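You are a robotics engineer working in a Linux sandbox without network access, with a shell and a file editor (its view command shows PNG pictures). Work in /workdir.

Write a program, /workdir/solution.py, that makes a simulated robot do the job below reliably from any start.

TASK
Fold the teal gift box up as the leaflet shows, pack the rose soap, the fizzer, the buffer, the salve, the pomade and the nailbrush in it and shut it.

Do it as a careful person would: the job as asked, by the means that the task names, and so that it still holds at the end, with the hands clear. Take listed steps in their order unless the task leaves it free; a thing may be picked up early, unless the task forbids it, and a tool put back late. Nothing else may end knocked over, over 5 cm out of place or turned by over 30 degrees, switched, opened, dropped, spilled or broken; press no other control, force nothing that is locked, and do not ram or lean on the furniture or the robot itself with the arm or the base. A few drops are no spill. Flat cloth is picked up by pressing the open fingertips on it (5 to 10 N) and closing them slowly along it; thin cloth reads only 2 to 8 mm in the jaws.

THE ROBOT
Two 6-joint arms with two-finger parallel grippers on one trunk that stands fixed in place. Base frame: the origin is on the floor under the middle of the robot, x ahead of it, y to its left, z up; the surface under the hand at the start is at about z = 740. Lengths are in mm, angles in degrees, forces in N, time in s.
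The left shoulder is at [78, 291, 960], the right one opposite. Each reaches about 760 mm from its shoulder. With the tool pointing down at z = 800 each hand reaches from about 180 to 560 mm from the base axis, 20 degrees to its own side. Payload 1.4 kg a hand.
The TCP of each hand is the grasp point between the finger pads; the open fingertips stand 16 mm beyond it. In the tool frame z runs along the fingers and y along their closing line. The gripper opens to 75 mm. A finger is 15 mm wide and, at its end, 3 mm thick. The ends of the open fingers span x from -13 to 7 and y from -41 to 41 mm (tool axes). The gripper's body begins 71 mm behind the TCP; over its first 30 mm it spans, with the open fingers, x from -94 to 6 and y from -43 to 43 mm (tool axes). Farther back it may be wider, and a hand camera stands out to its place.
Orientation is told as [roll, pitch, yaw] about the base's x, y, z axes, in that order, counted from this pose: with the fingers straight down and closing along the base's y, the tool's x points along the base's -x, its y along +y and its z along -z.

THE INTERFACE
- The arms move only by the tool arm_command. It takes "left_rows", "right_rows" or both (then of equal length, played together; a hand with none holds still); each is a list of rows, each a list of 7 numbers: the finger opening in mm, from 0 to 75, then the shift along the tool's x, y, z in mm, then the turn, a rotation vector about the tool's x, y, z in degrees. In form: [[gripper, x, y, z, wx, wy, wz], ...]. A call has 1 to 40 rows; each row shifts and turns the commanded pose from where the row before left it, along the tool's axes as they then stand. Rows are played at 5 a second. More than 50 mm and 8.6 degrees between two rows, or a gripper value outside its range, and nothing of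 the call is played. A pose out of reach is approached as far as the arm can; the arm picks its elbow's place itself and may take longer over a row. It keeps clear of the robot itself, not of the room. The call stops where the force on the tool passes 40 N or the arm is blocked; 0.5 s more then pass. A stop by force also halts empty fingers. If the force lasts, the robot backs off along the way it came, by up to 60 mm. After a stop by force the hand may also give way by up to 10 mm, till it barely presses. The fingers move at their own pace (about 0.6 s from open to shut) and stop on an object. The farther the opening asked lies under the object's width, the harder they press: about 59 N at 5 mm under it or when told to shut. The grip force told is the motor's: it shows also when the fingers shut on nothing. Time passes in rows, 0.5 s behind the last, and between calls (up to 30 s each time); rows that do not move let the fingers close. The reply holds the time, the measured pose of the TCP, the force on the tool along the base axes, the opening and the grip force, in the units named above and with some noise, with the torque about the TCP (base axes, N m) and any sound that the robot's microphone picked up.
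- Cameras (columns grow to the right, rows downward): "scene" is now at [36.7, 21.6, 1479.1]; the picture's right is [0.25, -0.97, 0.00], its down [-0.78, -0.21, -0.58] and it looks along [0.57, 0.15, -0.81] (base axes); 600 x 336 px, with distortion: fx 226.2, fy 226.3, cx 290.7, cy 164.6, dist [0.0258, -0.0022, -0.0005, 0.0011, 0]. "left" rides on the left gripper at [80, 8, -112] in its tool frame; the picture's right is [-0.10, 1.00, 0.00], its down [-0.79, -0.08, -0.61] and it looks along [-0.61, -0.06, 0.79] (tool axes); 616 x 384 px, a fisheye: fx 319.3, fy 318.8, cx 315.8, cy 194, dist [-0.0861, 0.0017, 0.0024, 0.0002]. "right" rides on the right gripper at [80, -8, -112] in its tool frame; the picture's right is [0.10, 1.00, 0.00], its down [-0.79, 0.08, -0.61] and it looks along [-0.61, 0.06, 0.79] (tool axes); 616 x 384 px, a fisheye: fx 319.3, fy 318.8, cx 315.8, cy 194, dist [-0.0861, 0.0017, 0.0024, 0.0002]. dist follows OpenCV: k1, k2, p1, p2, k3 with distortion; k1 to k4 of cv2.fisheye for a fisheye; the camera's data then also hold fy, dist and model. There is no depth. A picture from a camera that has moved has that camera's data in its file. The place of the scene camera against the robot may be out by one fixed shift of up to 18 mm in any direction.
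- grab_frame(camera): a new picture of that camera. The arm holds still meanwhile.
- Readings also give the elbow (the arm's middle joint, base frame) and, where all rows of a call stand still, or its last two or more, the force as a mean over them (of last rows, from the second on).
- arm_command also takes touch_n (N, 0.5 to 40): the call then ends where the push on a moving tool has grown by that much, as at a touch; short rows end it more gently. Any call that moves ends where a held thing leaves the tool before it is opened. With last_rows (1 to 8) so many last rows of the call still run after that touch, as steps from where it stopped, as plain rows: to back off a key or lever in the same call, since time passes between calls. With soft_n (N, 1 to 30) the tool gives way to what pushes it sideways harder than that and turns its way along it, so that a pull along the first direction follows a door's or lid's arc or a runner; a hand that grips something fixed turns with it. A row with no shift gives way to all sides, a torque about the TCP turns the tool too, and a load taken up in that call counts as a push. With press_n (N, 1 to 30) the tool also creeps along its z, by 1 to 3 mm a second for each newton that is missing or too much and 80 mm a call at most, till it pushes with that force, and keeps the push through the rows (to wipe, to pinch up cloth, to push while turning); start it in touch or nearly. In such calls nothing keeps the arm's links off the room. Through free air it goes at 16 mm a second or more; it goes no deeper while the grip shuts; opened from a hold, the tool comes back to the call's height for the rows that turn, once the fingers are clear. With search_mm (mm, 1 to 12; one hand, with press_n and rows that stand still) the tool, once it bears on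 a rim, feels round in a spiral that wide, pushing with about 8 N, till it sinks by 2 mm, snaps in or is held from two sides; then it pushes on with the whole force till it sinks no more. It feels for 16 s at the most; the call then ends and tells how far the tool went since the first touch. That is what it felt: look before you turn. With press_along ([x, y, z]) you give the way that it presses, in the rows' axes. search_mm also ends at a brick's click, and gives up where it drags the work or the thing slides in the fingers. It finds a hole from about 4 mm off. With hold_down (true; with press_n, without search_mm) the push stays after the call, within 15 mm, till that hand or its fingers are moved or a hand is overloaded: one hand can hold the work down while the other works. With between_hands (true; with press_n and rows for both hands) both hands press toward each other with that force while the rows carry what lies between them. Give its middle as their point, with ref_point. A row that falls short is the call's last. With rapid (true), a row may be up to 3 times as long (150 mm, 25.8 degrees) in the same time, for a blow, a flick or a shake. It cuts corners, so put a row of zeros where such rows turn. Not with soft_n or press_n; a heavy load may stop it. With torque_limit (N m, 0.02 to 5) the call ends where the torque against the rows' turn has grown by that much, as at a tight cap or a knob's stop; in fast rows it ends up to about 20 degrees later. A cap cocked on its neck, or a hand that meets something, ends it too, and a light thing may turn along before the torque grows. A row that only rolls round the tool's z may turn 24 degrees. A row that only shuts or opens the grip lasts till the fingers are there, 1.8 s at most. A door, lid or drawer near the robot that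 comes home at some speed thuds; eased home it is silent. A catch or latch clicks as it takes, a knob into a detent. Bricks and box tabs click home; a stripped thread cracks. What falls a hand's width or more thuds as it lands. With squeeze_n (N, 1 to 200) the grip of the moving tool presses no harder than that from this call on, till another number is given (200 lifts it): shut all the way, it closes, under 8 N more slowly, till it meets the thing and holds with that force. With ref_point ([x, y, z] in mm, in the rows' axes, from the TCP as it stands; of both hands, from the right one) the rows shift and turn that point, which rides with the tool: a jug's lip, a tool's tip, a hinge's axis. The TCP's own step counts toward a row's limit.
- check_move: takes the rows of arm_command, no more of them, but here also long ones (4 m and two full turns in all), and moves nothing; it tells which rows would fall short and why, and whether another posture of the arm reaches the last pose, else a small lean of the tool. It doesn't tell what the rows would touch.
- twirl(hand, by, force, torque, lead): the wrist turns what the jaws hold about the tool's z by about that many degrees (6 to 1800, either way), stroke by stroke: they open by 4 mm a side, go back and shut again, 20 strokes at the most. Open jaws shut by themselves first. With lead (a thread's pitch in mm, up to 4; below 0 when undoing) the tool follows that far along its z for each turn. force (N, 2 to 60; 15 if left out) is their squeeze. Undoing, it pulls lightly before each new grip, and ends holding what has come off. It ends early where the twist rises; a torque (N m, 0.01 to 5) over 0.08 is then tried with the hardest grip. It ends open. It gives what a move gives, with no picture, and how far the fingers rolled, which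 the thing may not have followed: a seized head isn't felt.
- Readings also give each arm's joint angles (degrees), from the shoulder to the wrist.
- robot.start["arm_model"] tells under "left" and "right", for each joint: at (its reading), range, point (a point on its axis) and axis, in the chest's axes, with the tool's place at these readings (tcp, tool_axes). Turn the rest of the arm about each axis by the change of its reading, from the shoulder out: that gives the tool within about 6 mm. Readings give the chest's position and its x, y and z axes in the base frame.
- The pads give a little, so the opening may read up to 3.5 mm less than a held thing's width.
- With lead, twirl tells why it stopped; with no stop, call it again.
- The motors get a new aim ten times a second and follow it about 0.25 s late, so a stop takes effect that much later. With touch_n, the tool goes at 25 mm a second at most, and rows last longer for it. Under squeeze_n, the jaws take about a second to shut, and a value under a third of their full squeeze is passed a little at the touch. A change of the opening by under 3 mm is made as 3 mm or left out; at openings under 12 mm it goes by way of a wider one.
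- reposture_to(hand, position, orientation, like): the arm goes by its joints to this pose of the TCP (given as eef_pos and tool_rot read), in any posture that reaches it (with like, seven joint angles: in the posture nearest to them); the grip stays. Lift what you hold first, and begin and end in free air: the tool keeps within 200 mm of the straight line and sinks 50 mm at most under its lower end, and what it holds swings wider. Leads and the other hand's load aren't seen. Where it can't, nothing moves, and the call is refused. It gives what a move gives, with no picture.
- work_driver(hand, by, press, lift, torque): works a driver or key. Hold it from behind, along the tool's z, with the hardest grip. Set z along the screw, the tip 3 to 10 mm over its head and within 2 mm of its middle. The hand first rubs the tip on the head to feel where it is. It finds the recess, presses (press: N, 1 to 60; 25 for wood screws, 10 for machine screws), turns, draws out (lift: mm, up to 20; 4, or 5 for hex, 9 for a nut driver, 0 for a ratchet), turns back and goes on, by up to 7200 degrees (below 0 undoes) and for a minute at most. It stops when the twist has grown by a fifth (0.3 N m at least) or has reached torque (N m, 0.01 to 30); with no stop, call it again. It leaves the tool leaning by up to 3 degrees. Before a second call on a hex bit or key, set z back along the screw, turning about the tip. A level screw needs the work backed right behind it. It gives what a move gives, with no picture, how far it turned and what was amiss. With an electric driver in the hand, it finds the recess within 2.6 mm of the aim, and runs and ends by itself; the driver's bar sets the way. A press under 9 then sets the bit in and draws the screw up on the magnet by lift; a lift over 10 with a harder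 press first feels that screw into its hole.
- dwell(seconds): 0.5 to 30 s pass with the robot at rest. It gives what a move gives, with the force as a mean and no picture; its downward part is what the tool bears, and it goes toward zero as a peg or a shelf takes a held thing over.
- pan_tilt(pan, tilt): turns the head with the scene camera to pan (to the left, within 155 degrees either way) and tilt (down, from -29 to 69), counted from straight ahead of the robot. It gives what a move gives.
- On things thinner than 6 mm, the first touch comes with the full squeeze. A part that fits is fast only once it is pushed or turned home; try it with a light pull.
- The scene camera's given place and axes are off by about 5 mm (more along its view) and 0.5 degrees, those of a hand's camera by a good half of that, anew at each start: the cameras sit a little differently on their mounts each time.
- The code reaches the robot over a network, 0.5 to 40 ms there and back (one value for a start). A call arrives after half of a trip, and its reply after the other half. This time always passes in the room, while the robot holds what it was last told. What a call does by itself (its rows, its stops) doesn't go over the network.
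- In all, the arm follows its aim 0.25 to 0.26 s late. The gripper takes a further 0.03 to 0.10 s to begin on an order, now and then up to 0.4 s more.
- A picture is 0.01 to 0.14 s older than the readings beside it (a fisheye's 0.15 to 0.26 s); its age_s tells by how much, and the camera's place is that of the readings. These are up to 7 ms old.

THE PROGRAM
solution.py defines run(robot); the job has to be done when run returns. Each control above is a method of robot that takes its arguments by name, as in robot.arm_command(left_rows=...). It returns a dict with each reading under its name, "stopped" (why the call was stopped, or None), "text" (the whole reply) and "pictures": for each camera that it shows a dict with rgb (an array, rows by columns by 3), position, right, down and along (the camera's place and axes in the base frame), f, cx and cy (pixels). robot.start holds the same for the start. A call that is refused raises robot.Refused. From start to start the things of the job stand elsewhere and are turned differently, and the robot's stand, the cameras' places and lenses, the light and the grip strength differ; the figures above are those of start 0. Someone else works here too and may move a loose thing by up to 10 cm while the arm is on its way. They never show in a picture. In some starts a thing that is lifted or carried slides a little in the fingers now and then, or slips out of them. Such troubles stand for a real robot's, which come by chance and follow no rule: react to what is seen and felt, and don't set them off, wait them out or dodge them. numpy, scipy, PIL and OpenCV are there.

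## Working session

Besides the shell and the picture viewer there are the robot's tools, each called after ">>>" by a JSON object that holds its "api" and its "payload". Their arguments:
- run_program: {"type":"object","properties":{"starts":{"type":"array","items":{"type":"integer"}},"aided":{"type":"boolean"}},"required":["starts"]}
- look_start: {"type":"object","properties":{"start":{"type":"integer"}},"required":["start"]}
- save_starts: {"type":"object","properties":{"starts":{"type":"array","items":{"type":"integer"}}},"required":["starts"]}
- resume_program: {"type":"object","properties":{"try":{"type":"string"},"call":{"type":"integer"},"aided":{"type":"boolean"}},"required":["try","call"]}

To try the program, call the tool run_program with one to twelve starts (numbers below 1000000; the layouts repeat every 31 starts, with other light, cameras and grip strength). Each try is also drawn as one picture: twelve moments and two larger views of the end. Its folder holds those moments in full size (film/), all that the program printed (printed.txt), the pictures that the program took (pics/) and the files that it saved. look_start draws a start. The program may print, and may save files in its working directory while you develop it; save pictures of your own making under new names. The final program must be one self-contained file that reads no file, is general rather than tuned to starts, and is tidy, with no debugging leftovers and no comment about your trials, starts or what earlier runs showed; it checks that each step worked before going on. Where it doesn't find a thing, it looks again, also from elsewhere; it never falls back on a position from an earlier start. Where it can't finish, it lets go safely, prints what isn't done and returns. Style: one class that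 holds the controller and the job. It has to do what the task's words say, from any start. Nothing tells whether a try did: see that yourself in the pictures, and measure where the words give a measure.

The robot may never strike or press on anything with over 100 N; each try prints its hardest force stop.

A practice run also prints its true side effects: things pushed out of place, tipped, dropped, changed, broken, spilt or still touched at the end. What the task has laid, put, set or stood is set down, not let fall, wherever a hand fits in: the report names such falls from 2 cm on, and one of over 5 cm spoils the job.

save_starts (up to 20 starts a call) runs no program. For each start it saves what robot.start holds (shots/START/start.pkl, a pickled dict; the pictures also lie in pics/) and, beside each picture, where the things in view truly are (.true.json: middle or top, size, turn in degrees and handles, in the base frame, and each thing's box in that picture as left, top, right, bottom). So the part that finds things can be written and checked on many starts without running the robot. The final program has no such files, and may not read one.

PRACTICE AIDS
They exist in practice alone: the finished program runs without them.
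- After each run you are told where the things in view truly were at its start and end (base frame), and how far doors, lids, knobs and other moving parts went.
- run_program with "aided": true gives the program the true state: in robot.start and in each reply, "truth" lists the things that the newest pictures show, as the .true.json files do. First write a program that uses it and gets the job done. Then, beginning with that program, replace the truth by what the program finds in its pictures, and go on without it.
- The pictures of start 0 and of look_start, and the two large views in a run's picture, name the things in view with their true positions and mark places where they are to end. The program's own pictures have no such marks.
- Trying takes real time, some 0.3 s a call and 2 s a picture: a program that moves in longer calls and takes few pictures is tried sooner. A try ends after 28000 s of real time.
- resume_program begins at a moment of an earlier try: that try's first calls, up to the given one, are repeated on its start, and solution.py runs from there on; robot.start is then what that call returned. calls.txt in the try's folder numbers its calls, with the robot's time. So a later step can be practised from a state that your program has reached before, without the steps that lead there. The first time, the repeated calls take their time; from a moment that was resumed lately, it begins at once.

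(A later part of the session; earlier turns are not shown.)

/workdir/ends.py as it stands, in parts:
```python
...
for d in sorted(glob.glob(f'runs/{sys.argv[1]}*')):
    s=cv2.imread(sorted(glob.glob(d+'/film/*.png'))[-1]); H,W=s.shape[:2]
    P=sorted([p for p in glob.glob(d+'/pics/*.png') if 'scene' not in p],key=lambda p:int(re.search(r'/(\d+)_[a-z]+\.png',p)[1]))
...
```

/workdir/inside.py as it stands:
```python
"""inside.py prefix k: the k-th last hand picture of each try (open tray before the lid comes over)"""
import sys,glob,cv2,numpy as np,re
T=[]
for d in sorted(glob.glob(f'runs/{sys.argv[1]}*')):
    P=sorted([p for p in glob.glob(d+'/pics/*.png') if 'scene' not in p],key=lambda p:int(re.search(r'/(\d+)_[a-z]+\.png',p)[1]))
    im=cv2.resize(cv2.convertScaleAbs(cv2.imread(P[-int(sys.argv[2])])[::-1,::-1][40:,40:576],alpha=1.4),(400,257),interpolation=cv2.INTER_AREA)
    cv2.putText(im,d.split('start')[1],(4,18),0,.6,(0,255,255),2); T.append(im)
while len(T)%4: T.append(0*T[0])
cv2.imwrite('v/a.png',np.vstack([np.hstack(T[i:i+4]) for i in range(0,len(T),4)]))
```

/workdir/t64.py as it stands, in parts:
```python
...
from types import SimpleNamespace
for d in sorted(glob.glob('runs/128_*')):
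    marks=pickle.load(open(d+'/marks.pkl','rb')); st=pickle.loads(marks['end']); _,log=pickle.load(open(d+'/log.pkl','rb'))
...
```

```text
truly, at the end (base frame, mm): teal gift box middle [395.0, -68.0, 741.0], turned 1.0 degrees; teal gift box inside top [395.0, -66.0, 743.0], turned 1.0 degrees; buffer middle [448.0, -39.0, 753.0], turned -89.0 degrees; salve middle [340.0, -100.0, 752.0], turned -153.0 degrees; pomade middle [391.0, -33.0, 752.0], turned 119.0 degrees; nailbrush middle [336.0, -41.0, 753.0], turned 91.0 degrees; teal gift box left front ear middle [328.0, -147.0, 766.0], turned to 89.6 degrees (shut 90.0, open 0.0); teal gift box wall top middle [396.0, -146.0, 791.0], turned to 88.0 degrees (shut 90.0, open 0.0); teal gift box front wall middle [396.0, -149.0, 766.0], turned to 89.4 degrees (shut 90.0, open 0.0); teal gift box inner wall middle [396.0, -142.0, 767.0], turned to 91.1 degrees (shut 90.0, open 0.0)
truly, parts that move: teal gift box left lid wing turns from 90 (shut) to 0 (open) degrees: 0 at the start, 0 to 157.7 on the way, 89.4 at the end; teal gift box lid flap turns from 90 (shut) to 0 (open) degrees: 0 at the start, 0 to 102.8 on the way, 85.7 at the end; teal gift box lid turns from 90 (shut) to 0 (open) degrees: 0 at the start, -0.5 to 94 on the way, 94 at the end; teal gift box left back ear turns from 90 (shut) to 0 (open) degrees: 0 at the start, -0.1 to 172 on the way, 89.5 at the end; teal gift box back wall turns from 90 (shut) to 0 (open) degrees: -0 at the start, -0.5 to 90.6 on the way, 87.5 at the end; teal gift box right lid wing turns from 90 (shut) to 0 (open) degrees: 0 at the start, 0 to 167.1 on the way, 94.1 at the end; teal gift box left side turns from 90 (shut) to 0 (open) degrees: 0 at the start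, 0 to 133.3 on the way, 89.2 at the end; teal gift box inner wall turns from 90 (shut) to 0 (open) degrees: 0 at the start, 0 to 125.6 on the way, 91.1 at the end
The box is folded, packed and shut.

start 656: the program ran to its end; ended at 2082 s after 1109 calls; force stops 0; side effects: none; picture: runs/129_start656/film.png
truly, at the start (base frame, mm): teal gift box middle [433.0, -56.0, 741.0], turned -179.0 degrees; rose soap middle [587.0, -453.0, 750.0], turned -76.0 degrees; teal gift box inside top [433.0, -57.0, 743.0], turned -179.0 degrees; fizzer middle [392.0, -531.0, 750.0], turned 71.0 degrees; buffer middle [429.0, 189.0, 750.0], turned -11.0 degrees; salve middle [323.0, -353.0, 749.0], turned -65.0 degrees; pomade middle [256.0, 18.0, 749.0], turned 12.0 degrees; nailbrush middle [502.0, 289.0, 750.0], turned -123.0 degrees; teal gift box right front ear middle [310.0, 49.0, 741.0], turned to -0.0 degrees (shut 90.0, open 0.0); teal gift box right side middle [312.0, -58.0, 741.0], turned to 0.0 degrees (shut 90.0, open 0.0); teal gift box front wall middle [431.0, 51.0, 741.0], turned to -0.0 degrees (shut 90.0, open 0.0); teal gift box wall top middle [431.0, 78.0, 741.0], turned to -0.0 degrees (shut 90.0, open 0.0); teal gift box inner wall middle [430.0, 106.0, 741.0], turned to 0.0 degrees (shut 90.0, open 0.0); teal gift box right back ear middle [315.0, -164.0, 741.0], turned to 0.0 degrees (shut 90.0, open 0.0); teal gift box right lid wing middle [327.0, -268.0, 741.0], turned to 0.0 degrees (shut 90.0, open 0.0); teal gift box back wall middle [436.0, -162.0, 741.0], turned to -0.0 degrees (shut 90.0, open 0.0)
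truly, at the end (base frame, mm): teal gift box middle [388.0, 84.0, 741.0], turned 180.0 degrees; teal gift box wall top middle [389.0, 163.0, 791.0], turned to 87.8 degrees (shut 90.0, open 0.0); teal gift box front wall middle [389.0, 166.0, 766.0], turned to 89.4 degrees (shut 90.0, open 0.0); teal gift box inner wall middle [389.0, 159.0, 767.0], turned to 91.4 degrees (shut 90.0, open 0.0); teal gift box lid flap middle [389.0, 155.0, 768.0], turned to 86.3 degrees (shut 90.0, open 0.0)
truly, parts that move: teal gift box right front ear turns from 90 (shut) to 0 (open) degrees: -0 at the start, -0.1 to 146.9 on the way, 89.6 at the end; teal gift box right side turns from 90 (shut) to 0 (open) degrees: 0 at the start, 0 to 131.8 on the way, 89.4 at the end; teal gift box front wall turns from 90 (shut) to 0 (open) degrees: -0 at the start, -1.2 to 94 on the way, 89.4 at the end; teal gift box wall top turns from 90 (shut) to 0 (open) degrees: -0 at the start, -0.2 to 89.3 on the way, 87.8 at the end; teal gift box inner wall turns from 90 (shut) to 0 (open) degrees: 0 at the start, 0 to 125 on the way, 91.4 at the end; teal gift box right back ear turns from 90 (shut) to 0 (open) degrees: 0 at the start, -0.1 to 172 on the way, 89.5 at the end; teal gift box right lid wing turns from 90 (shut) to 0 (open) degrees: 0 at the start, 0 to 158.4 on the way, 89.5 at the end; teal gift box back wall turns from 90 (shut) to 0 (open) degrees: -0 at the start, -1 to 90.6 on the way, 87.5 at the end
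The box is folded, packed and shut.

start 658: the program ran to its end; ended at 2087 s after 1117 calls; force stops 0; side effects: none; picture: runs/129_start658/film.png
truly, at the start (base frame, mm): teal gift box middle [453.0, -171.0, 741.0], turned 4.0 degrees; rose soap middle [469.0, -539.0, 750.0], turned -176.0 degrees; teal gift box inside top [453.0, -169.0, 743.0], turned 4.0 degrees; fizzer middle [365.0, -419.0, 750.0], turned 22.0 degrees; buffer middle [492.0, 322.0, 750.0], turned 159.0 degrees; salve middle [614.0, -381.0, 749.0], turned 98.0 degrees; pomade middle [570.0, 242.0, 749.0], turned 159.0 degrees; nailbrush middle [403.0, 222.0, 750.0], turned -142.0 degrees; teal gift box left front ear middle [340.0, -286.0, 741.0], turned to -0.0 degrees (shut 90.0, open 0.0); teal gift box left side middle [332.0, -179.0, 741.0], turned to 0.0 degrees (shut 90.0, open 0.0); teal gift box front wall middle [460.0, -277.0, 741.0], turned to -0.0 degrees (shut 90.0, open 0.0); teal gift box wall top middle [462.0, -305.0, 741.0], turned to -0.0 degrees (shut 90.0, open 0.0); teal gift box inner wall middle [464.0, -332.0, 741.0], turned to -0.0 degrees (shut 90.0, open 0.0); teal gift box left back ear middle [326.0, -73.0, 741.0], turned to 0.0 degrees (shut 90.0, open 0.0); teal gift box back wall middle [446.0, -65.0, 741.0], turned to -0.0 degrees (shut 90.0, open 0.0); teal gift box right front ear middle [581.0, -270.0, 741.0], turned to -0.0 degrees (shut 90.0, open 0.0)
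truly, at the end (base frame, mm): teal gift box middle [395.0, -76.0, 741.0], turned 0.0 degrees; teal gift box inside top [395.0, -74.0, 743.0], turned 0.0 degrees; buffer middle [449.0, -50.0, 753.0], turned 90.0 degrees; pomade middle [393.0, -43.0, 752.0], turned 68.0 degrees; nailbrush middle [337.0, -53.0, 753.0], turned 90.0 degrees; teal gift box left front ear middle [328.0, -155.0, 766.0], turned to 89.6 degrees (shut 90.0, open 0.0); teal gift box wall top middle [395.0, -154.0, 791.0], turned to 87.8 degrees (shut 90.0, open 0.0); teal gift box front wall middle [395.0, -158.0, 766.0], turned to 89.4 degrees (shut 90.0, open 0.0)
truly, parts that move: teal gift box left front ear turns from 90 (shut) to 0 (open) degrees: -0 at the start, -18.4 to 147.6 on the way, 89.6 at the end; teal gift box left side turns from 90 (shut) to 0 (open) degrees: 0 at the start, 0 to 143 on the way, 89.2 at the end; teal gift box front wall turns from 90 (shut) to 0 (open) degrees: -0 at the start, -0.8 to 92.5 on the way, 89.4 at the end; teal gift box wall top turns from 90 (shut) to 0 (open) degrees: -0 at the start, -0.4 to 89.4 on the way, 87.8 at the end; teal gift box inner wall turns from 90 (shut) to 0 (open) degrees: -0 at the start, -0 to 126.9 on the way, 91.4 at the end; teal gift box left back ear turns from 90 (shut) to 0 (open) degrees: 0 at the start, -18.4 to 172 on the way, 89.6 at the end; teal gift box back wall turns from 90 (shut) to 0 (open) degrees: -0 at the start, -1 to 90.6 on the way, 87.6 at the end; teal gift box right front ear turns from 90 (shut) to 0 (open) degrees: -0 at the start, -8.3 to 146.3 on the way, 89.6 at the end
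The box is folded, packed and shut.

start 660: the program ran to its end; ended at 2264 s after 1239 calls; force stops 0; side effects: none; picture: runs/129_start660/film.png
truly, at the start (base frame, mm): teal gift box middle [508.0, -153.0, 741.0], turned -10.0 degrees; rose soap middle [376.0, -388.0, 750.0], turned -158.0 degrees; teal gift box inside top [509.0, -151.0, 743.0], turned -10.0 degrees; fizzer middle [592.0, -390.0, 750.0], turned -36.0 degrees; buffer middle [524.0, 260.0, 750.0], turned -82.0 degrees; salve middle [492.0, -394.0, 749.0], turned 113.0 degrees; pomade middle [770.0, 148.0, 749.0], turned 130.0 degrees; nailbrush middle [404.0, 222.0, 750.0], turned 69.0 degrees; teal gift box left back ear middle [408.0, -27.0, 741.0], turned to 0.0 degrees (shut 90.0, open 0.0); teal gift box left lid wing middle [436.0, 74.0, 741.0], turned to 0.0 degrees (shut 90.0, open 0.0); teal gift box left side middle [389.0, -132.0, 741.0], turned to 0.0 degrees (shut 90.0, open 0.0); teal gift box back wall middle [527.0, -48.0, 741.0], turned to -0.0 degrees (shut 90.0, open 0.0); teal gift box lid middle [544.0, 52.0, 741.0], turned to 0.0 degrees (shut 90.0, open 0.0); teal gift box left front ear middle [371.0, -237.0, 741.0], turned to -0.0 degrees (shut 90.0, open 0.0); teal gift box lid flap middle [561.0, 147.0, 741.0], turned to 0.0 degrees (shut 90.0, open 0.0); teal gift box inner wall middle [480.0, -312.0, 741.0], turned to 0.0 degrees (shut 90.0, open 0.0)
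truly, at the end (base frame, mm): teal gift box middle [440.0, -78.0, 741.0], turned 0.0 degrees; rose soap middle [438.0, -108.0, 753.0], turned -91.0 degrees; teal gift box inside top [440.0, -77.0, 743.0], turned 0.0 degrees; buffer middle [494.0, -54.0, 753.0], turned -90.0 degrees; pomade middle [440.0, -50.0, 752.0], turned 41.0 degrees; nailbrush middle [384.0, -49.0, 753.0], turned -90.0 degrees; teal gift box left front ear middle [372.0, -157.0, 766.0], turned to 89.6 degrees (shut 90.0, open 0.0); teal gift box wall top middle [440.0, -157.0, 791.0], turned to 88.4 degrees (shut 90.0, open 0.0)
truly, parts that move: teal gift box left back ear turns from 90 (shut) to 0 (open) degrees: 0 at the start, -3.6 to 172 on the way, 89.6 at the end; teal gift box left lid wing turns from 90 (shut) to 0 (open) degrees: 0 at the start, 0 to 159.8 on the way, 91.2 at the end; teal gift box left side turns from 90 (shut) to 0 (open) degrees: 0 at the start, 0 to 136.3 on the way, 89.3 at the end; teal gift box back wall turns from 90 (shut) to 0 (open) degrees: -0 at the start, -0.9 to 90.5 on the way, 87.6 at the end; teal gift box lid turns from 90 (shut) to 0 (open) degrees: 0 at the start, -0.5 to 94.9 on the way, 94.9 at the end; teal gift box left front ear turns from 90 (shut) to 0 (open) degrees: -0 at the start, -3.6 to 146.6 on the way, 89.6 at the end; teal gift box lid flap turns from 90 (shut) to 0 (open) degrees: 0 at the start, 0 to 107.7 on the way, 84.8 at the end; teal gift box inner wall turns from 90 (shut) to 0 (open) degrees: 0 at the start, 0 to 125.8 on the way, 90.7 at the end
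Could not pack the box: the nailbrush is not held
The box is folded, packed and shut.

start 661: the program ran to its end; ended at 2314 s after 1206 calls; force stops 0; side effects: none; picture: runs/129_start661/film.png
truly, at the start (base frame, mm): teal gift box middle [471.0, -51.0, 741.0], turned -9.0 degrees; rose soap middle [390.0, -304.0, 750.0], turned -53.0 degrees; teal gift box inside top [472.0, -50.0, 743.0], turned -9.0 degrees; fizzer middle [511.0, -359.0, 750.0], turned -167.0 degrees; buffer middle [384.0, 385.0, 750.0], turned 15.0 degrees; salve middle [306.0, -256.0, 749.0], turned 145.0 degrees; pomade middle [472.0, 298.0, 749.0], turned 13.0 degrees; nailbrush middle [600.0, 348.0, 750.0], turned -52.0 degrees; teal gift box left front ear middle [336.0, -139.0, 741.0], turned to -0.0 degrees (shut 90.0, open 0.0); teal gift box left back ear middle [368.0, 71.0, 741.0], turned to 0.0 degrees (shut 90.0, open 0.0); teal gift box left side middle [352.0, -33.0, 741.0], turned to 0.0 degrees (shut 90.0, open 0.0); teal gift box left lid wing middle [394.0, 173.0, 741.0], turned to 0.0 degrees (shut 90.0, open 0.0); teal gift box front wall middle [455.0, -156.0, 741.0], turned to -0.0 degrees (shut 90.0, open 0.0); teal gift box wall top middle [451.0, -184.0, 741.0], turned to -0.0 degrees (shut 90.0, open 0.0); teal gift box inner wall middle [447.0, -211.0, 741.0], turned to -0.0 degrees (shut 90.0, open 0.0); teal gift box back wall middle [487.0, 54.0, 741.0], turned to -0.0 degrees (shut 90.0, open 0.0)
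truly, at the end (base frame, mm): teal gift box middle [394.0, -76.0, 741.0], turned 0.0 degrees; rose soap middle [389.0, -106.0, 753.0], turned 90.0 degrees; teal gift box inside top [394.0, -74.0, 743.0], turned 0.0 degrees; buffer middle [446.0, -54.0, 753.0], turned -90.0 degrees; pomade middle [390.0, -46.0, 752.0], turned -167.0 degrees; nailbrush middle [335.0, -52.0, 753.0], turned -90.0 degrees; teal gift box left front ear middle [326.0, -154.0, 766.0], turned to 89.6 degrees (shut 90.0, open 0.0); teal gift box wall top middle [394.0, -154.0, 791.0], turned to 88.2 degrees (shut 90.0, open 0.0); teal gift box front wall middle [394.0, -158.0, 766.0], turned to 89.4 degrees (shut 90.0, open 0.0); teal gift box inner wall middle [394.0, -151.0, 767.0], turned to 90.9 degrees (shut 90.0, open 0.0)
truly, parts that move: teal gift box left front ear turns from 90 (shut) to 0 (open) degrees: -0 at the start, -2.8 to 146.4 on the way, 89.6 at the end; teal gift box left back ear turns from 90 (shut) to 0 (open) degrees: 0 at the start, -2.8 to 172 on the way, 89.4 at the end; teal gift box left side turns from 90 (shut) to 0 (open) degrees: 0 at the start, 0 to 135.9 on the way, 89.2 at the end; teal gift box left lid wing turns from 90 (shut) to 0 (open) degrees: 0 at the start, 0 to 157.6 on the way, 88.5 at the end; teal gift box front wall turns from 90 (shut) to 0 (open) degrees: -0 at the start, -1.1 to 93.1 on the way, 89.4 at the end; teal gift box wall top turns from 90 (shut) to 0 (open) degrees: -0 at the start, -0.4 to 89.7 on the way, 88.2 at the end; teal gift box inner wall turns from 90 (shut) to 0 (open) degrees: -0 at the start, -0 to 125.8 on the way, 90.9 at the end; teal gift box back wall turns from 90 (shut) to 0 (open) degrees: -0 at the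 start, -0.3 to 90.6 on the way, 87.5 at the end
Could not fold the far wall: the far wall does not stay up
The box is folded, packed and shut.

start 665: the program ran to its end; ended at 2099 s after 1130 calls; force stops 0; side effects: none; picture: runs/129_start665/film.png
truly, at the start (base frame, mm): teal gift box middle [429.0, -81.0, 741.0], turned 1.0 degrees; rose soap middle [385.0, -423.0, 750.0], turned 63.0 degrees; teal gift box inside top [429.0, -79.0, 743.0], turned 1.0 degrees; fizzer middle [559.0, -481.0, 750.0], turned 73.0 degrees; buffer middle [626.0, 115.0, 750.0], turned 73.0 degrees; salve middle [372.0, -505.0, 749.0], turned 54.0 degrees; pomade middle [696.0, 252.0, 749.0], turned 81.0 degrees; nailbrush middle [463.0, 329.0, 750.0], turned 66.0 degrees; teal gift box lid flap middle [424.0, 223.0, 741.0], turned to 0.0 degrees (shut 90.0, open 0.0); teal gift box left lid wing middle [315.0, 128.0, 741.0], turned to 0.0 degrees (shut 90.0, open 0.0); teal gift box lid middle [425.0, 126.0, 741.0], turned to 0.0 degrees (shut 90.0, open 0.0); teal gift box inner wall middle [432.0, -242.0, 741.0], turned to -0.0 degrees (shut 90.0, open 0.0); teal gift box right lid wing middle [536.0, 132.0, 741.0], turned to 0.0 degrees (shut 90.0, open 0.0); teal gift box left front ear middle [310.0, -190.0, 741.0], turned to -0.0 degrees (shut 90.0, open 0.0); teal gift box wall top middle [432.0, -215.0, 741.0], turned to -0.0 degrees (shut 90.0, open 0.0)
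truly, at the end (base frame, mm): teal gift box middle [391.0, -81.0, 741.0], turned -1.0 degrees; teal gift box inside top [391.0, -79.0, 743.0], turned -1.0 degrees; buffer middle [448.0, -60.0, 753.0], turned -91.0 degrees; pomade middle [388.0, -49.0, 752.0], turned -27.0 degrees; nailbrush middle [333.0, -56.0, 753.0], turned -91.0 degrees; teal gift box left front ear middle [323.0, -158.0, 766.0], turned to 89.6 degrees (shut 90.0, open 0.0); teal gift box wall top middle [390.0, -159.0, 791.0], turned to 88.0 degrees (shut 90.0, open 0.0); teal gift box front wall middle [390.0, -163.0, 766.0], turned to 89.4 degrees (shut 90.0, open 0.0); teal gift box inner wall middle [390.0, -155.0, 767.0], turned to 91.2 degrees (shut 90.0, open 0.0); teal gift box lid flap middle [391.0, -151.0, 766.0], turned to 85.6 degrees (shut 90.0, open 0.0)
truly, parts that move: teal gift box lid flap turns from 90 (shut) to 0 (open) degrees: 0 at the start, 0 to 105.4 on the way, 85.6 at the end; teal gift box left lid wing turns from 90 (shut) to 0 (open) degrees: 0 at the start, 0 to 166.5 on the way, 91.2 at the end; teal gift box lid turns from 90 (shut) to 0 (open) degrees: 0 at the start, -0.7 to 94.1 on the way, 94.1 at the end; teal gift box inner wall turns from 90 (shut) to 0 (open) degrees: -0 at the start, -0 to 126.5 on the way, 91.2 at the end; teal gift box right lid wing turns from 90 (shut) to 0 (open) degrees: 0 at the start, 0 to 165.9 on the way, 89.7 at the end; teal gift box left front ear turns from 90 (shut) to 0 (open) degrees: -0 at the start, -9.8 to 147.1 on the way, 89.6 at the end; teal gift box wall top turns from 90 (shut) to 0 (open) degrees: -0 at the start, -0.7 to 89.8 on the way, 88 at the end; teal gift box front wall turns from 90 (shut) to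 0 (open) degrees: -0 at the start, -0.2 to 93.1 on the way, 89.4 at the end
Could not make room for the blank: the pomade is not held
The box is folded, packed and shut.

start 668: the program ran to its end; ended at 2120 s after 1166 calls; force stops 0; side effects: none; picture: runs/129_start668/film.png
truly, at the start (base frame, mm): teal gift box middle [460.0, -58.0, 741.0], turned -9.0 degrees; rose soap middle [344.0, -332.0, 750.0], turned 90.0 degrees; teal gift box inside top [460.0, -56.0, 743.0], turned -9.0 degrees; fizzer middle [609.0, -259.0, 750.0], turned 14.0 degrees; buffer middle [435.0, 316.0, 750.0], turned -31.0 degrees; salve middle [548.0, -398.0, 749.0], turned -157.0 degrees; pomade middle [750.0, 245.0, 749.0], turned -99.0 degrees; nailbrush middle [309.0, 229.0, 750.0], turned 114.0 degrees; teal gift box left back ear middle [357.0, 65.0, 741.0], turned to 0.0 degrees (shut 90.0, open 0.0); teal gift box left lid wing middle [383.0, 167.0, 741.0], turned to 0.0 degrees (shut 90.0, open 0.0); teal gift box left side middle [340.0, -39.0, 741.0], turned to 0.0 degrees (shut 90.0, open 0.0); teal gift box back wall middle [477.0, 47.0, 741.0], turned to -0.0 degrees (shut 90.0, open 0.0); teal gift box lid middle [492.0, 147.0, 741.0], turned to 0.0 degrees (shut 90.0, open 0.0); teal gift box left front ear middle [324.0, -145.0, 741.0], turned to -0.0 degrees (shut 90.0, open 0.0); teal gift box lid flap middle [507.0, 242.0, 741.0], turned to 0.0 degrees (shut 90.0, open 0.0); teal gift box front wall middle [444.0, -163.0, 741.0], turned to -0.0 degrees (shut 90.0, open 0.0)
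truly, at the end (base frame, mm): teal gift box middle [393.0, -82.0, 741.0], turned -1.0 degrees; teal gift box inside top [393.0, -81.0, 743.0], turned -1.0 degrees; buffer middle [444.0, -60.0, 753.0], turned -91.0 degrees; pomade middle [391.0, -54.0, 752.0], turned -99.0 degrees; nailbrush middle [334.0, -54.0, 753.0], turned -91.0 degrees; teal gift box left front ear middle [325.0, -160.0, 766.0], turned to 89.6 degrees (shut 90.0, open 0.0); teal gift box wall top middle [392.0, -161.0, 791.0], turned to 88.4 degrees (shut 90.0, open 0.0); teal gift box front wall middle [392.0, -164.0, 766.0], turned to 89.4 degrees (shut 90.0, open 0.0); teal gift box inner wall middle [392.0, -157.0, 767.0], turned to 90.7 degrees (shut 90.0, open 0.0); teal gift box lid flap middle [392.0, -153.0, 766.0], turned to 85.8 degrees (shut 90.0, open 0.0)
truly, parts that move: teal gift box left back ear turns from 90 (shut) to 0 (open) degrees: 0 at the start, -7.2 to 172 on the way, 89.5 at the end; teal gift box left lid wing turns from 90 (shut) to 0 (open) degrees: 0 at the start, 0 to 160.6 on the way, 90 at the end; teal gift box left side turns from 90 (shut) to 0 (open) degrees: 0 at the start, 0 to 138.1 on the way, 89.3 at the end; teal gift box back wall turns from 90 (shut) to 0 (open) degrees: -0 at the start, -0.9 to 90.6 on the way, 87.6 at the end; teal gift box lid turns from 90 (shut) to 0 (open) degrees: 0 at the start, -0.7 to 94 on the way, 94 at the end; teal gift box left front ear turns from 90 (shut) to 0 (open) degrees: -0 at the start, -7.2 to 146.9 on the way, 89.6 at the end; teal gift box lid flap turns from 90 (shut) to 0 (open) degrees: 0 at the start, 0 to 102.1 on the way, 85.8 at the end; teal gift box front wall turns from 90 (shut) to 0 (open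) degrees: -0 at the start, -1.7 to 93.3 on the way, 89.4 at the end
The box is folded, packed and shut.

start 669: the program ran to its end; ended at 2318 s after 1220 calls; force stops 0; side effects: none; picture: runs/129_start669/film.png
truly, at the start (base frame, mm): teal gift box middle [476.0, -173.0, 741.0], turned 17.0 degrees; rose soap middle [574.0, -479.0, 750.0], turned -62.0 degrees; teal gift box inside top [475.0, -171.0, 743.0], turned 17.0 degrees; fizzer middle [415.0, -474.0, 750.0], turned -132.0 degrees; buffer middle [448.0, 196.0, 750.0], turned -174.0 degrees; salve middle [621.0, -406.0, 749.0], turned 91.0 degrees; pomade middle [629.0, 244.0, 749.0], turned -170.0 degrees; nailbrush middle [646.0, 65.0, 750.0], turned 131.0 degrees; teal gift box left side middle [359.0, -207.0, 741.0], turned to 0.0 degrees (shut 90.0, open 0.0); teal gift box left front ear middle [390.0, -310.0, 741.0], turned to -0.0 degrees (shut 90.0, open 0.0); teal gift box left back ear middle [330.0, -106.0, 741.0], turned to 0.0 degrees (shut 90.0, open 0.0); teal gift box front wall middle [506.0, -275.0, 741.0], turned to -0.0 degrees (shut 90.0, open 0.0); teal gift box wall top middle [514.0, -302.0, 741.0], turned to -0.0 degrees (shut 90.0, open 0.0); teal gift box inner wall middle [522.0, -328.0, 741.0], turned to -0.0 degrees (shut 90.0, open 0.0); teal gift box back wall middle [445.0, -71.0, 741.0], turned to -0.0 degrees (shut 90.0, open 0.0); teal gift box left lid wing middle [309.0, -3.0, 741.0], turned to 0.0 degrees (shut 90.0, open 0.0)
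truly, at the end (base frame, mm): teal gift box middle [434.0, -87.0, 741.0], turned -1.0 degrees; teal gift box inside top [434.0, -85.0, 743.0], turned -1.0 degrees; buffer middle [489.0, -65.0, 753.0], turned 88.0 degrees; pomade middle [433.0, -56.0, 752.0], turned 99.0 degrees; nailbrush middle [377.0, -56.0, 753.0], turned 89.0 degrees; teal gift box left front ear middle [365.0, -164.0, 766.0], turned to 89.6 degrees (shut 90.0, open 0.0); teal gift box wall top middle [432.0, -165.0, 791.0], turned to 89.5 degrees (shut 90.0, open 0.0)
truly, parts that move: teal gift box left side turns from 90 (shut) to 0 (open) degrees: 0 at the start, 0 to 138.8 on the way, 89.3 at the end; teal gift box left front ear turns from 90 (shut) to 0 (open) degrees: -0 at the start, -8.6 to 145.3 on the way, 89.6 at the end; teal gift box left back ear turns from 90 (shut) to 0 (open) degrees: 0 at the start, -8.6 to 172 on the way, 89.6 at the end; teal gift box front wall turns from 90 (shut) to 0 (open) degrees: -0 at the start, -3.1 to 91.9 on the way, 89.4 at the end; teal gift box wall top turns from 90 (shut) to 0 (open) degrees: -0 at the start, -0.5 to 90.5 on the way, 89.5 at the end; teal gift box inner wall turns from 90 (shut) to 0 (open) degrees: -0 at the start, -0 to 126.6 on the way, 89.7 at the end; teal gift box back wall turns from 90 (shut) to 0 (open) degrees: -0 at the start, -1.3 to 90.5 on the way, 87.6 at the end; teal gift box left lid wing turns from 90 (shut) to 0 (open) degrees: 0 at the start, 0 to 154.5 on the way, 89.4 at the end
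The box is folded, packed and shut.

start 671: the program ran to its end; ended at 2107 s after 1122 calls; force stops 1, the hardest at 40 N; side effects: none; picture: runs/129_start671/film.png
truly, at the start (base frame, mm): teal gift box middle [438.0, -115.0, 741.0], turned 24.0 degrees; rose soap middle [334.0, -404.0, 750.0], turned -77.0 degrees; teal gift box inside top [438.0, -113.0, 743.0], turned 24.0 degrees; fizzer middle [428.0, -369.0, 750.0], turned -168.0 degrees; buffer middle [549.0, 118.0, 750.0], turned 8.0 degrees; salve middle [296.0, -290.0, 749.0], turned -123.0 degrees; pomade middle [289.0, 243.0, 749.0], turned -172.0 degrees; nailbrush middle [328.0, 423.0, 750.0], turned 144.0 degrees; teal gift box left side middle [328.0, -165.0, 741.0], turned to 0.0 degrees (shut 90.0, open 0.0); teal gift box left front ear middle [373.0, -263.0, 741.0], turned to -0.0 degrees (shut 90.0, open 0.0); teal gift box left back ear middle [285.0, -69.0, 741.0], turned to 0.0 degrees (shut 90.0, open 0.0); teal gift box front wall middle [482.0, -212.0, 741.0], turned to -0.0 degrees (shut 90.0, open 0.0); teal gift box wall top middle [494.0, -237.0, 741.0], turned to -0.0 degrees (shut 90.0, open 0.0); teal gift box inner wall middle [505.0, -262.0, 741.0], turned to -0.0 degrees (shut 90.0, open 0.0); teal gift box back wall middle [394.0, -18.0, 741.0], turned to -0.0 degrees (shut 90.0, open 0.0); teal gift box left lid wing middle [250.0, 31.0, 741.0], turned to 0.0 degrees (shut 90.0, open 0.0)
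truly, at the end (base frame, mm): teal gift box middle [392.0, -73.0, 741.0], turned 0.0 degrees; teal gift box inside top [392.0, -72.0, 743.0], turned 0.0 degrees; buffer middle [443.0, -47.0, 753.0], turned -90.0 degrees; pomade middle [388.0, -39.0, 752.0], turned -170.0 degrees; nailbrush middle [333.0, -47.0, 753.0], turned 90.0 degrees; teal gift box left front ear middle [325.0, -152.0, 766.0], turned to 89.6 degrees (shut 90.0, open 0.0); teal gift box wall top middle [393.0, -152.0, 791.0], turned to 88.0 degrees (shut 90.0, open 0.0); teal gift box front wall middle [393.0, -155.0, 766.0], turned to 89.4 degrees (shut 90.0, open 0.0); teal gift box inner wall middle [393.0, -148.0, 767.0], turned to 91.2 degrees (shut 90.0, open 0.0)
truly, parts that move: teal gift box left side turns from 90 (shut) to 0 (open) degrees: 0 at the start, 0 to 116.5 on the way, 89.5 at the end; teal gift box left front ear turns from 90 (shut) to 0 (open) degrees: -0 at the start, -0.9 to 147.2 on the way, 89.6 at the end; teal gift box left back ear turns from 90 (shut) to 0 (open) degrees: 0 at the start, -1 to 172 on the way, 89.8 at the end; teal gift box front wall turns from 90 (shut) to 0 (open) degrees: -0 at the start, -0.8 to 93 on the way, 89.4 at the end; teal gift box wall top turns from 90 (shut) to 0 (open) degrees: -0 at the start, -0.3 to 89.4 on the way, 88 at the end; teal gift box inner wall turns from 90 (shut) to 0 (open) degrees: -0 at the start, -0 to 124.7 on the way, 91.2 at the end; teal gift box back wall turns from 90 (shut) to 0 (open) degrees: -0 at the start, -1.1 to 90.6 on the way, 87.8 at the end; teal gift box left lid wing turns from 90 (shut) to 0 (open) degrees: 0 at the start, 0 to 159 on the way, 90.2 at the end
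Could not fold the far wall: stopped in row 6 (right hand): the force on the tool passed its limit at 40 N (the readings are from after the stop); the commanded pose is now the measured one
The box is folded, packed and shut.
```

```bash
cd /workdir && for d in runs/129_start651 runs/129_start656; do ls $d/pics/*.png | sed 's/.*\///' | sort -n | tail -7 | tr '\n' ' '; echo; done; python3 inside.py 129 3; python3 - <<'EOF'
import glob,cv2,numpy as np
T=[]
for d in sorted(glob.glob('runs/129_*')):
    im=cv2.imread(sorted(glob.glob(d+'/film/*.png'))[-1]); h,w=im.shape[:2]
    im=cv2.resize(im[int(.12*h):int(.82*h),int(.13*w):int(.87*w)],(400,212),interpolation=cv2.INTER_AREA)
    cv2.putText(im,d.split('start')[1],(4,18),0,.6,(0,255,255),2); T.append(im)
cv2.imwrite('v/b.png',np.vstack([np.hstack(T[i:i+4]) for i in range(0,12,4)]))
EOF
md5sum solution.py final_v2.py runs/129_start671/solution.py
```

```text
1072_right.png 1077_right.png 1082_right.png 1090_right.png 1103_right.png 1120_right.png 1146_right.png 
1099_right.png 1104_left.png 1109_left.png 1116_left.png 1128_left.png 1144_left.png 1168_left.png 
ca1308c39beea13821260a3bfa7da7e9  solution.py
ca1308c39beea13821260a3bfa7da7e9  final_v2.py
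ca1308c39beea13821260a3bfa7da7e9  runs/129_start671/solution.py
```

View /workdir/v/a.png

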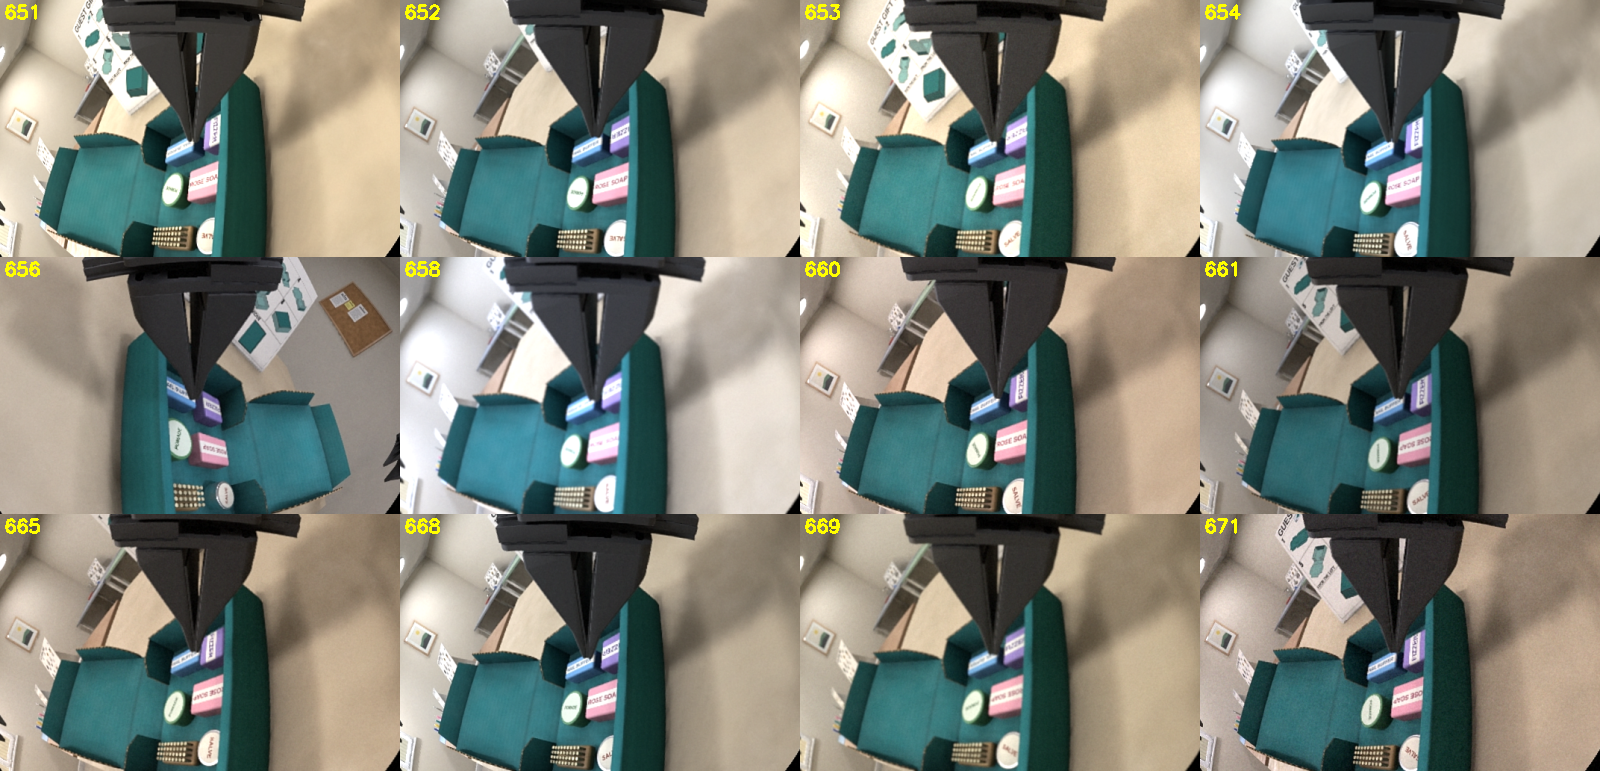

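View /workdir/v/b.png

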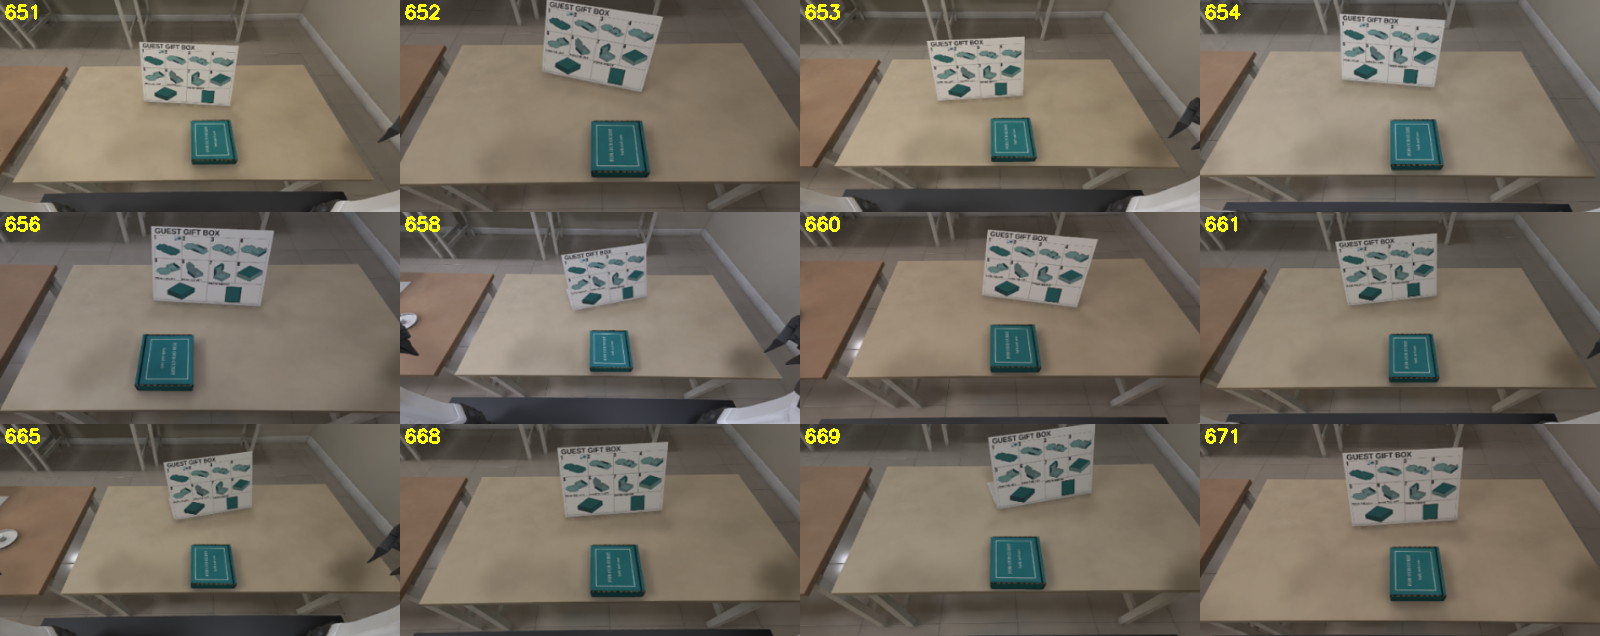

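```bash
cd /workdir && python3 inside.py 128 3; python3 - <<'EOF'
import glob,cv2,numpy as np
T=[]
for d in sorted(glob.glob('runs/128_*')):
    im=cv2.imread(sorted(glob.glob(d+'/film/*.png'))[-1]); h,w=im.shape[:2]
    im=cv2.resize(im[int(.25*h):int(.78*h),int(.13*w):int(.87*w)],(400,160),interpolation=cv2.INTER_AREA)
    cv2.putText(im,d.split('start')[1],(4,18),0,.6,(0,255,255),2); T.append(im)
cv2.imwrite('v/c.png',np.vstack([cv2.imread('v/a.png')]+[np.hstack(T[i:i+4]) for i in (0,4)]))
EOF
cmp solution.py runs/129_start671/solution.py && echo "solution.py is the tested build"; grep -c "open(\|pickle\|truth\|imwrite" solution.py
```

```text
solution.py is the tested build
0
```

View /workdir/v/c.png

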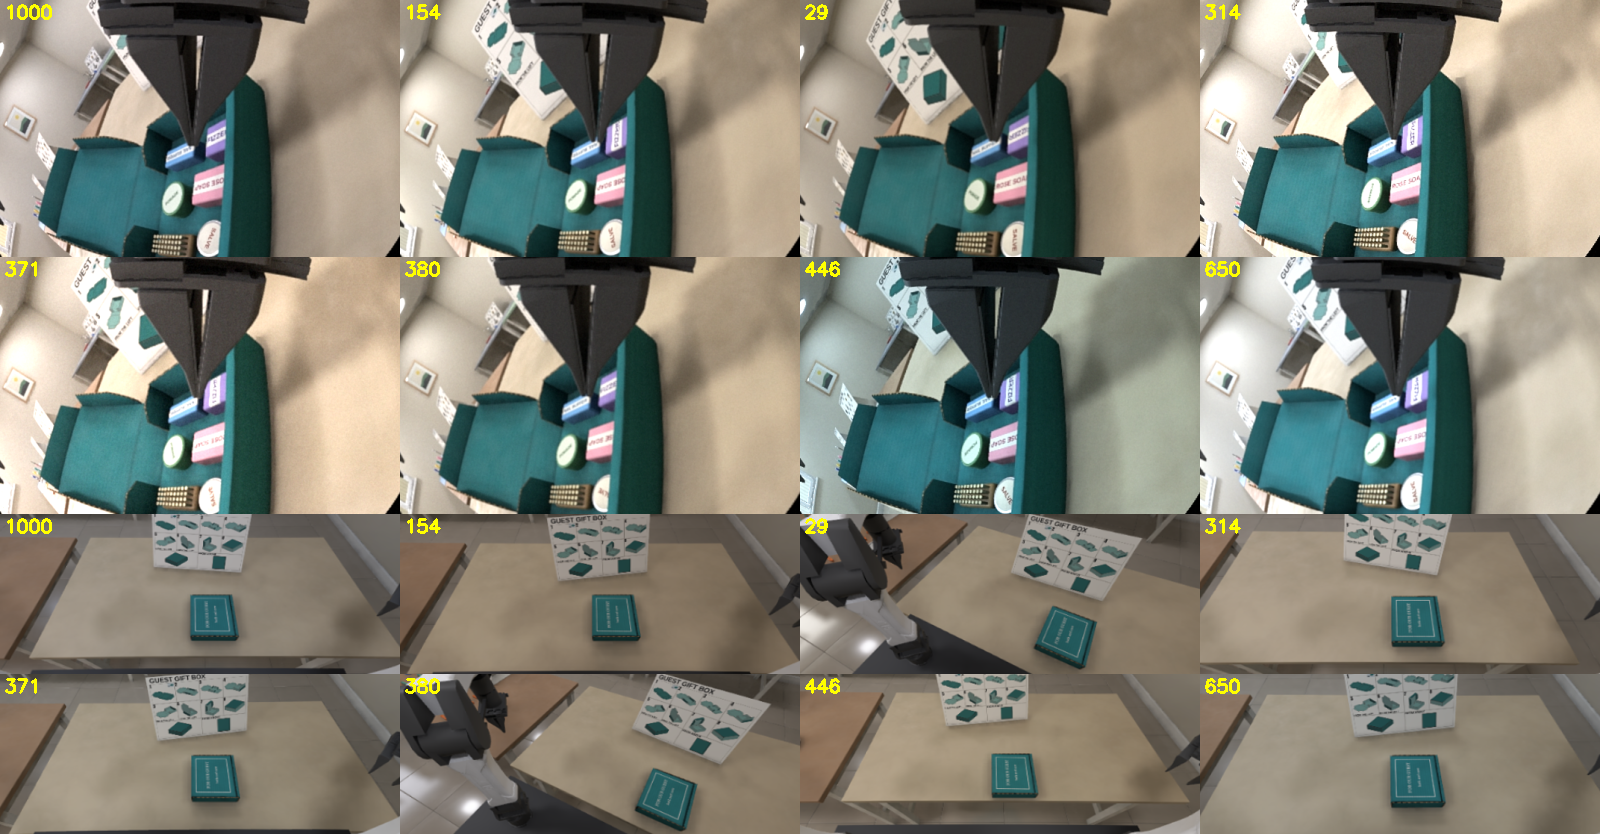

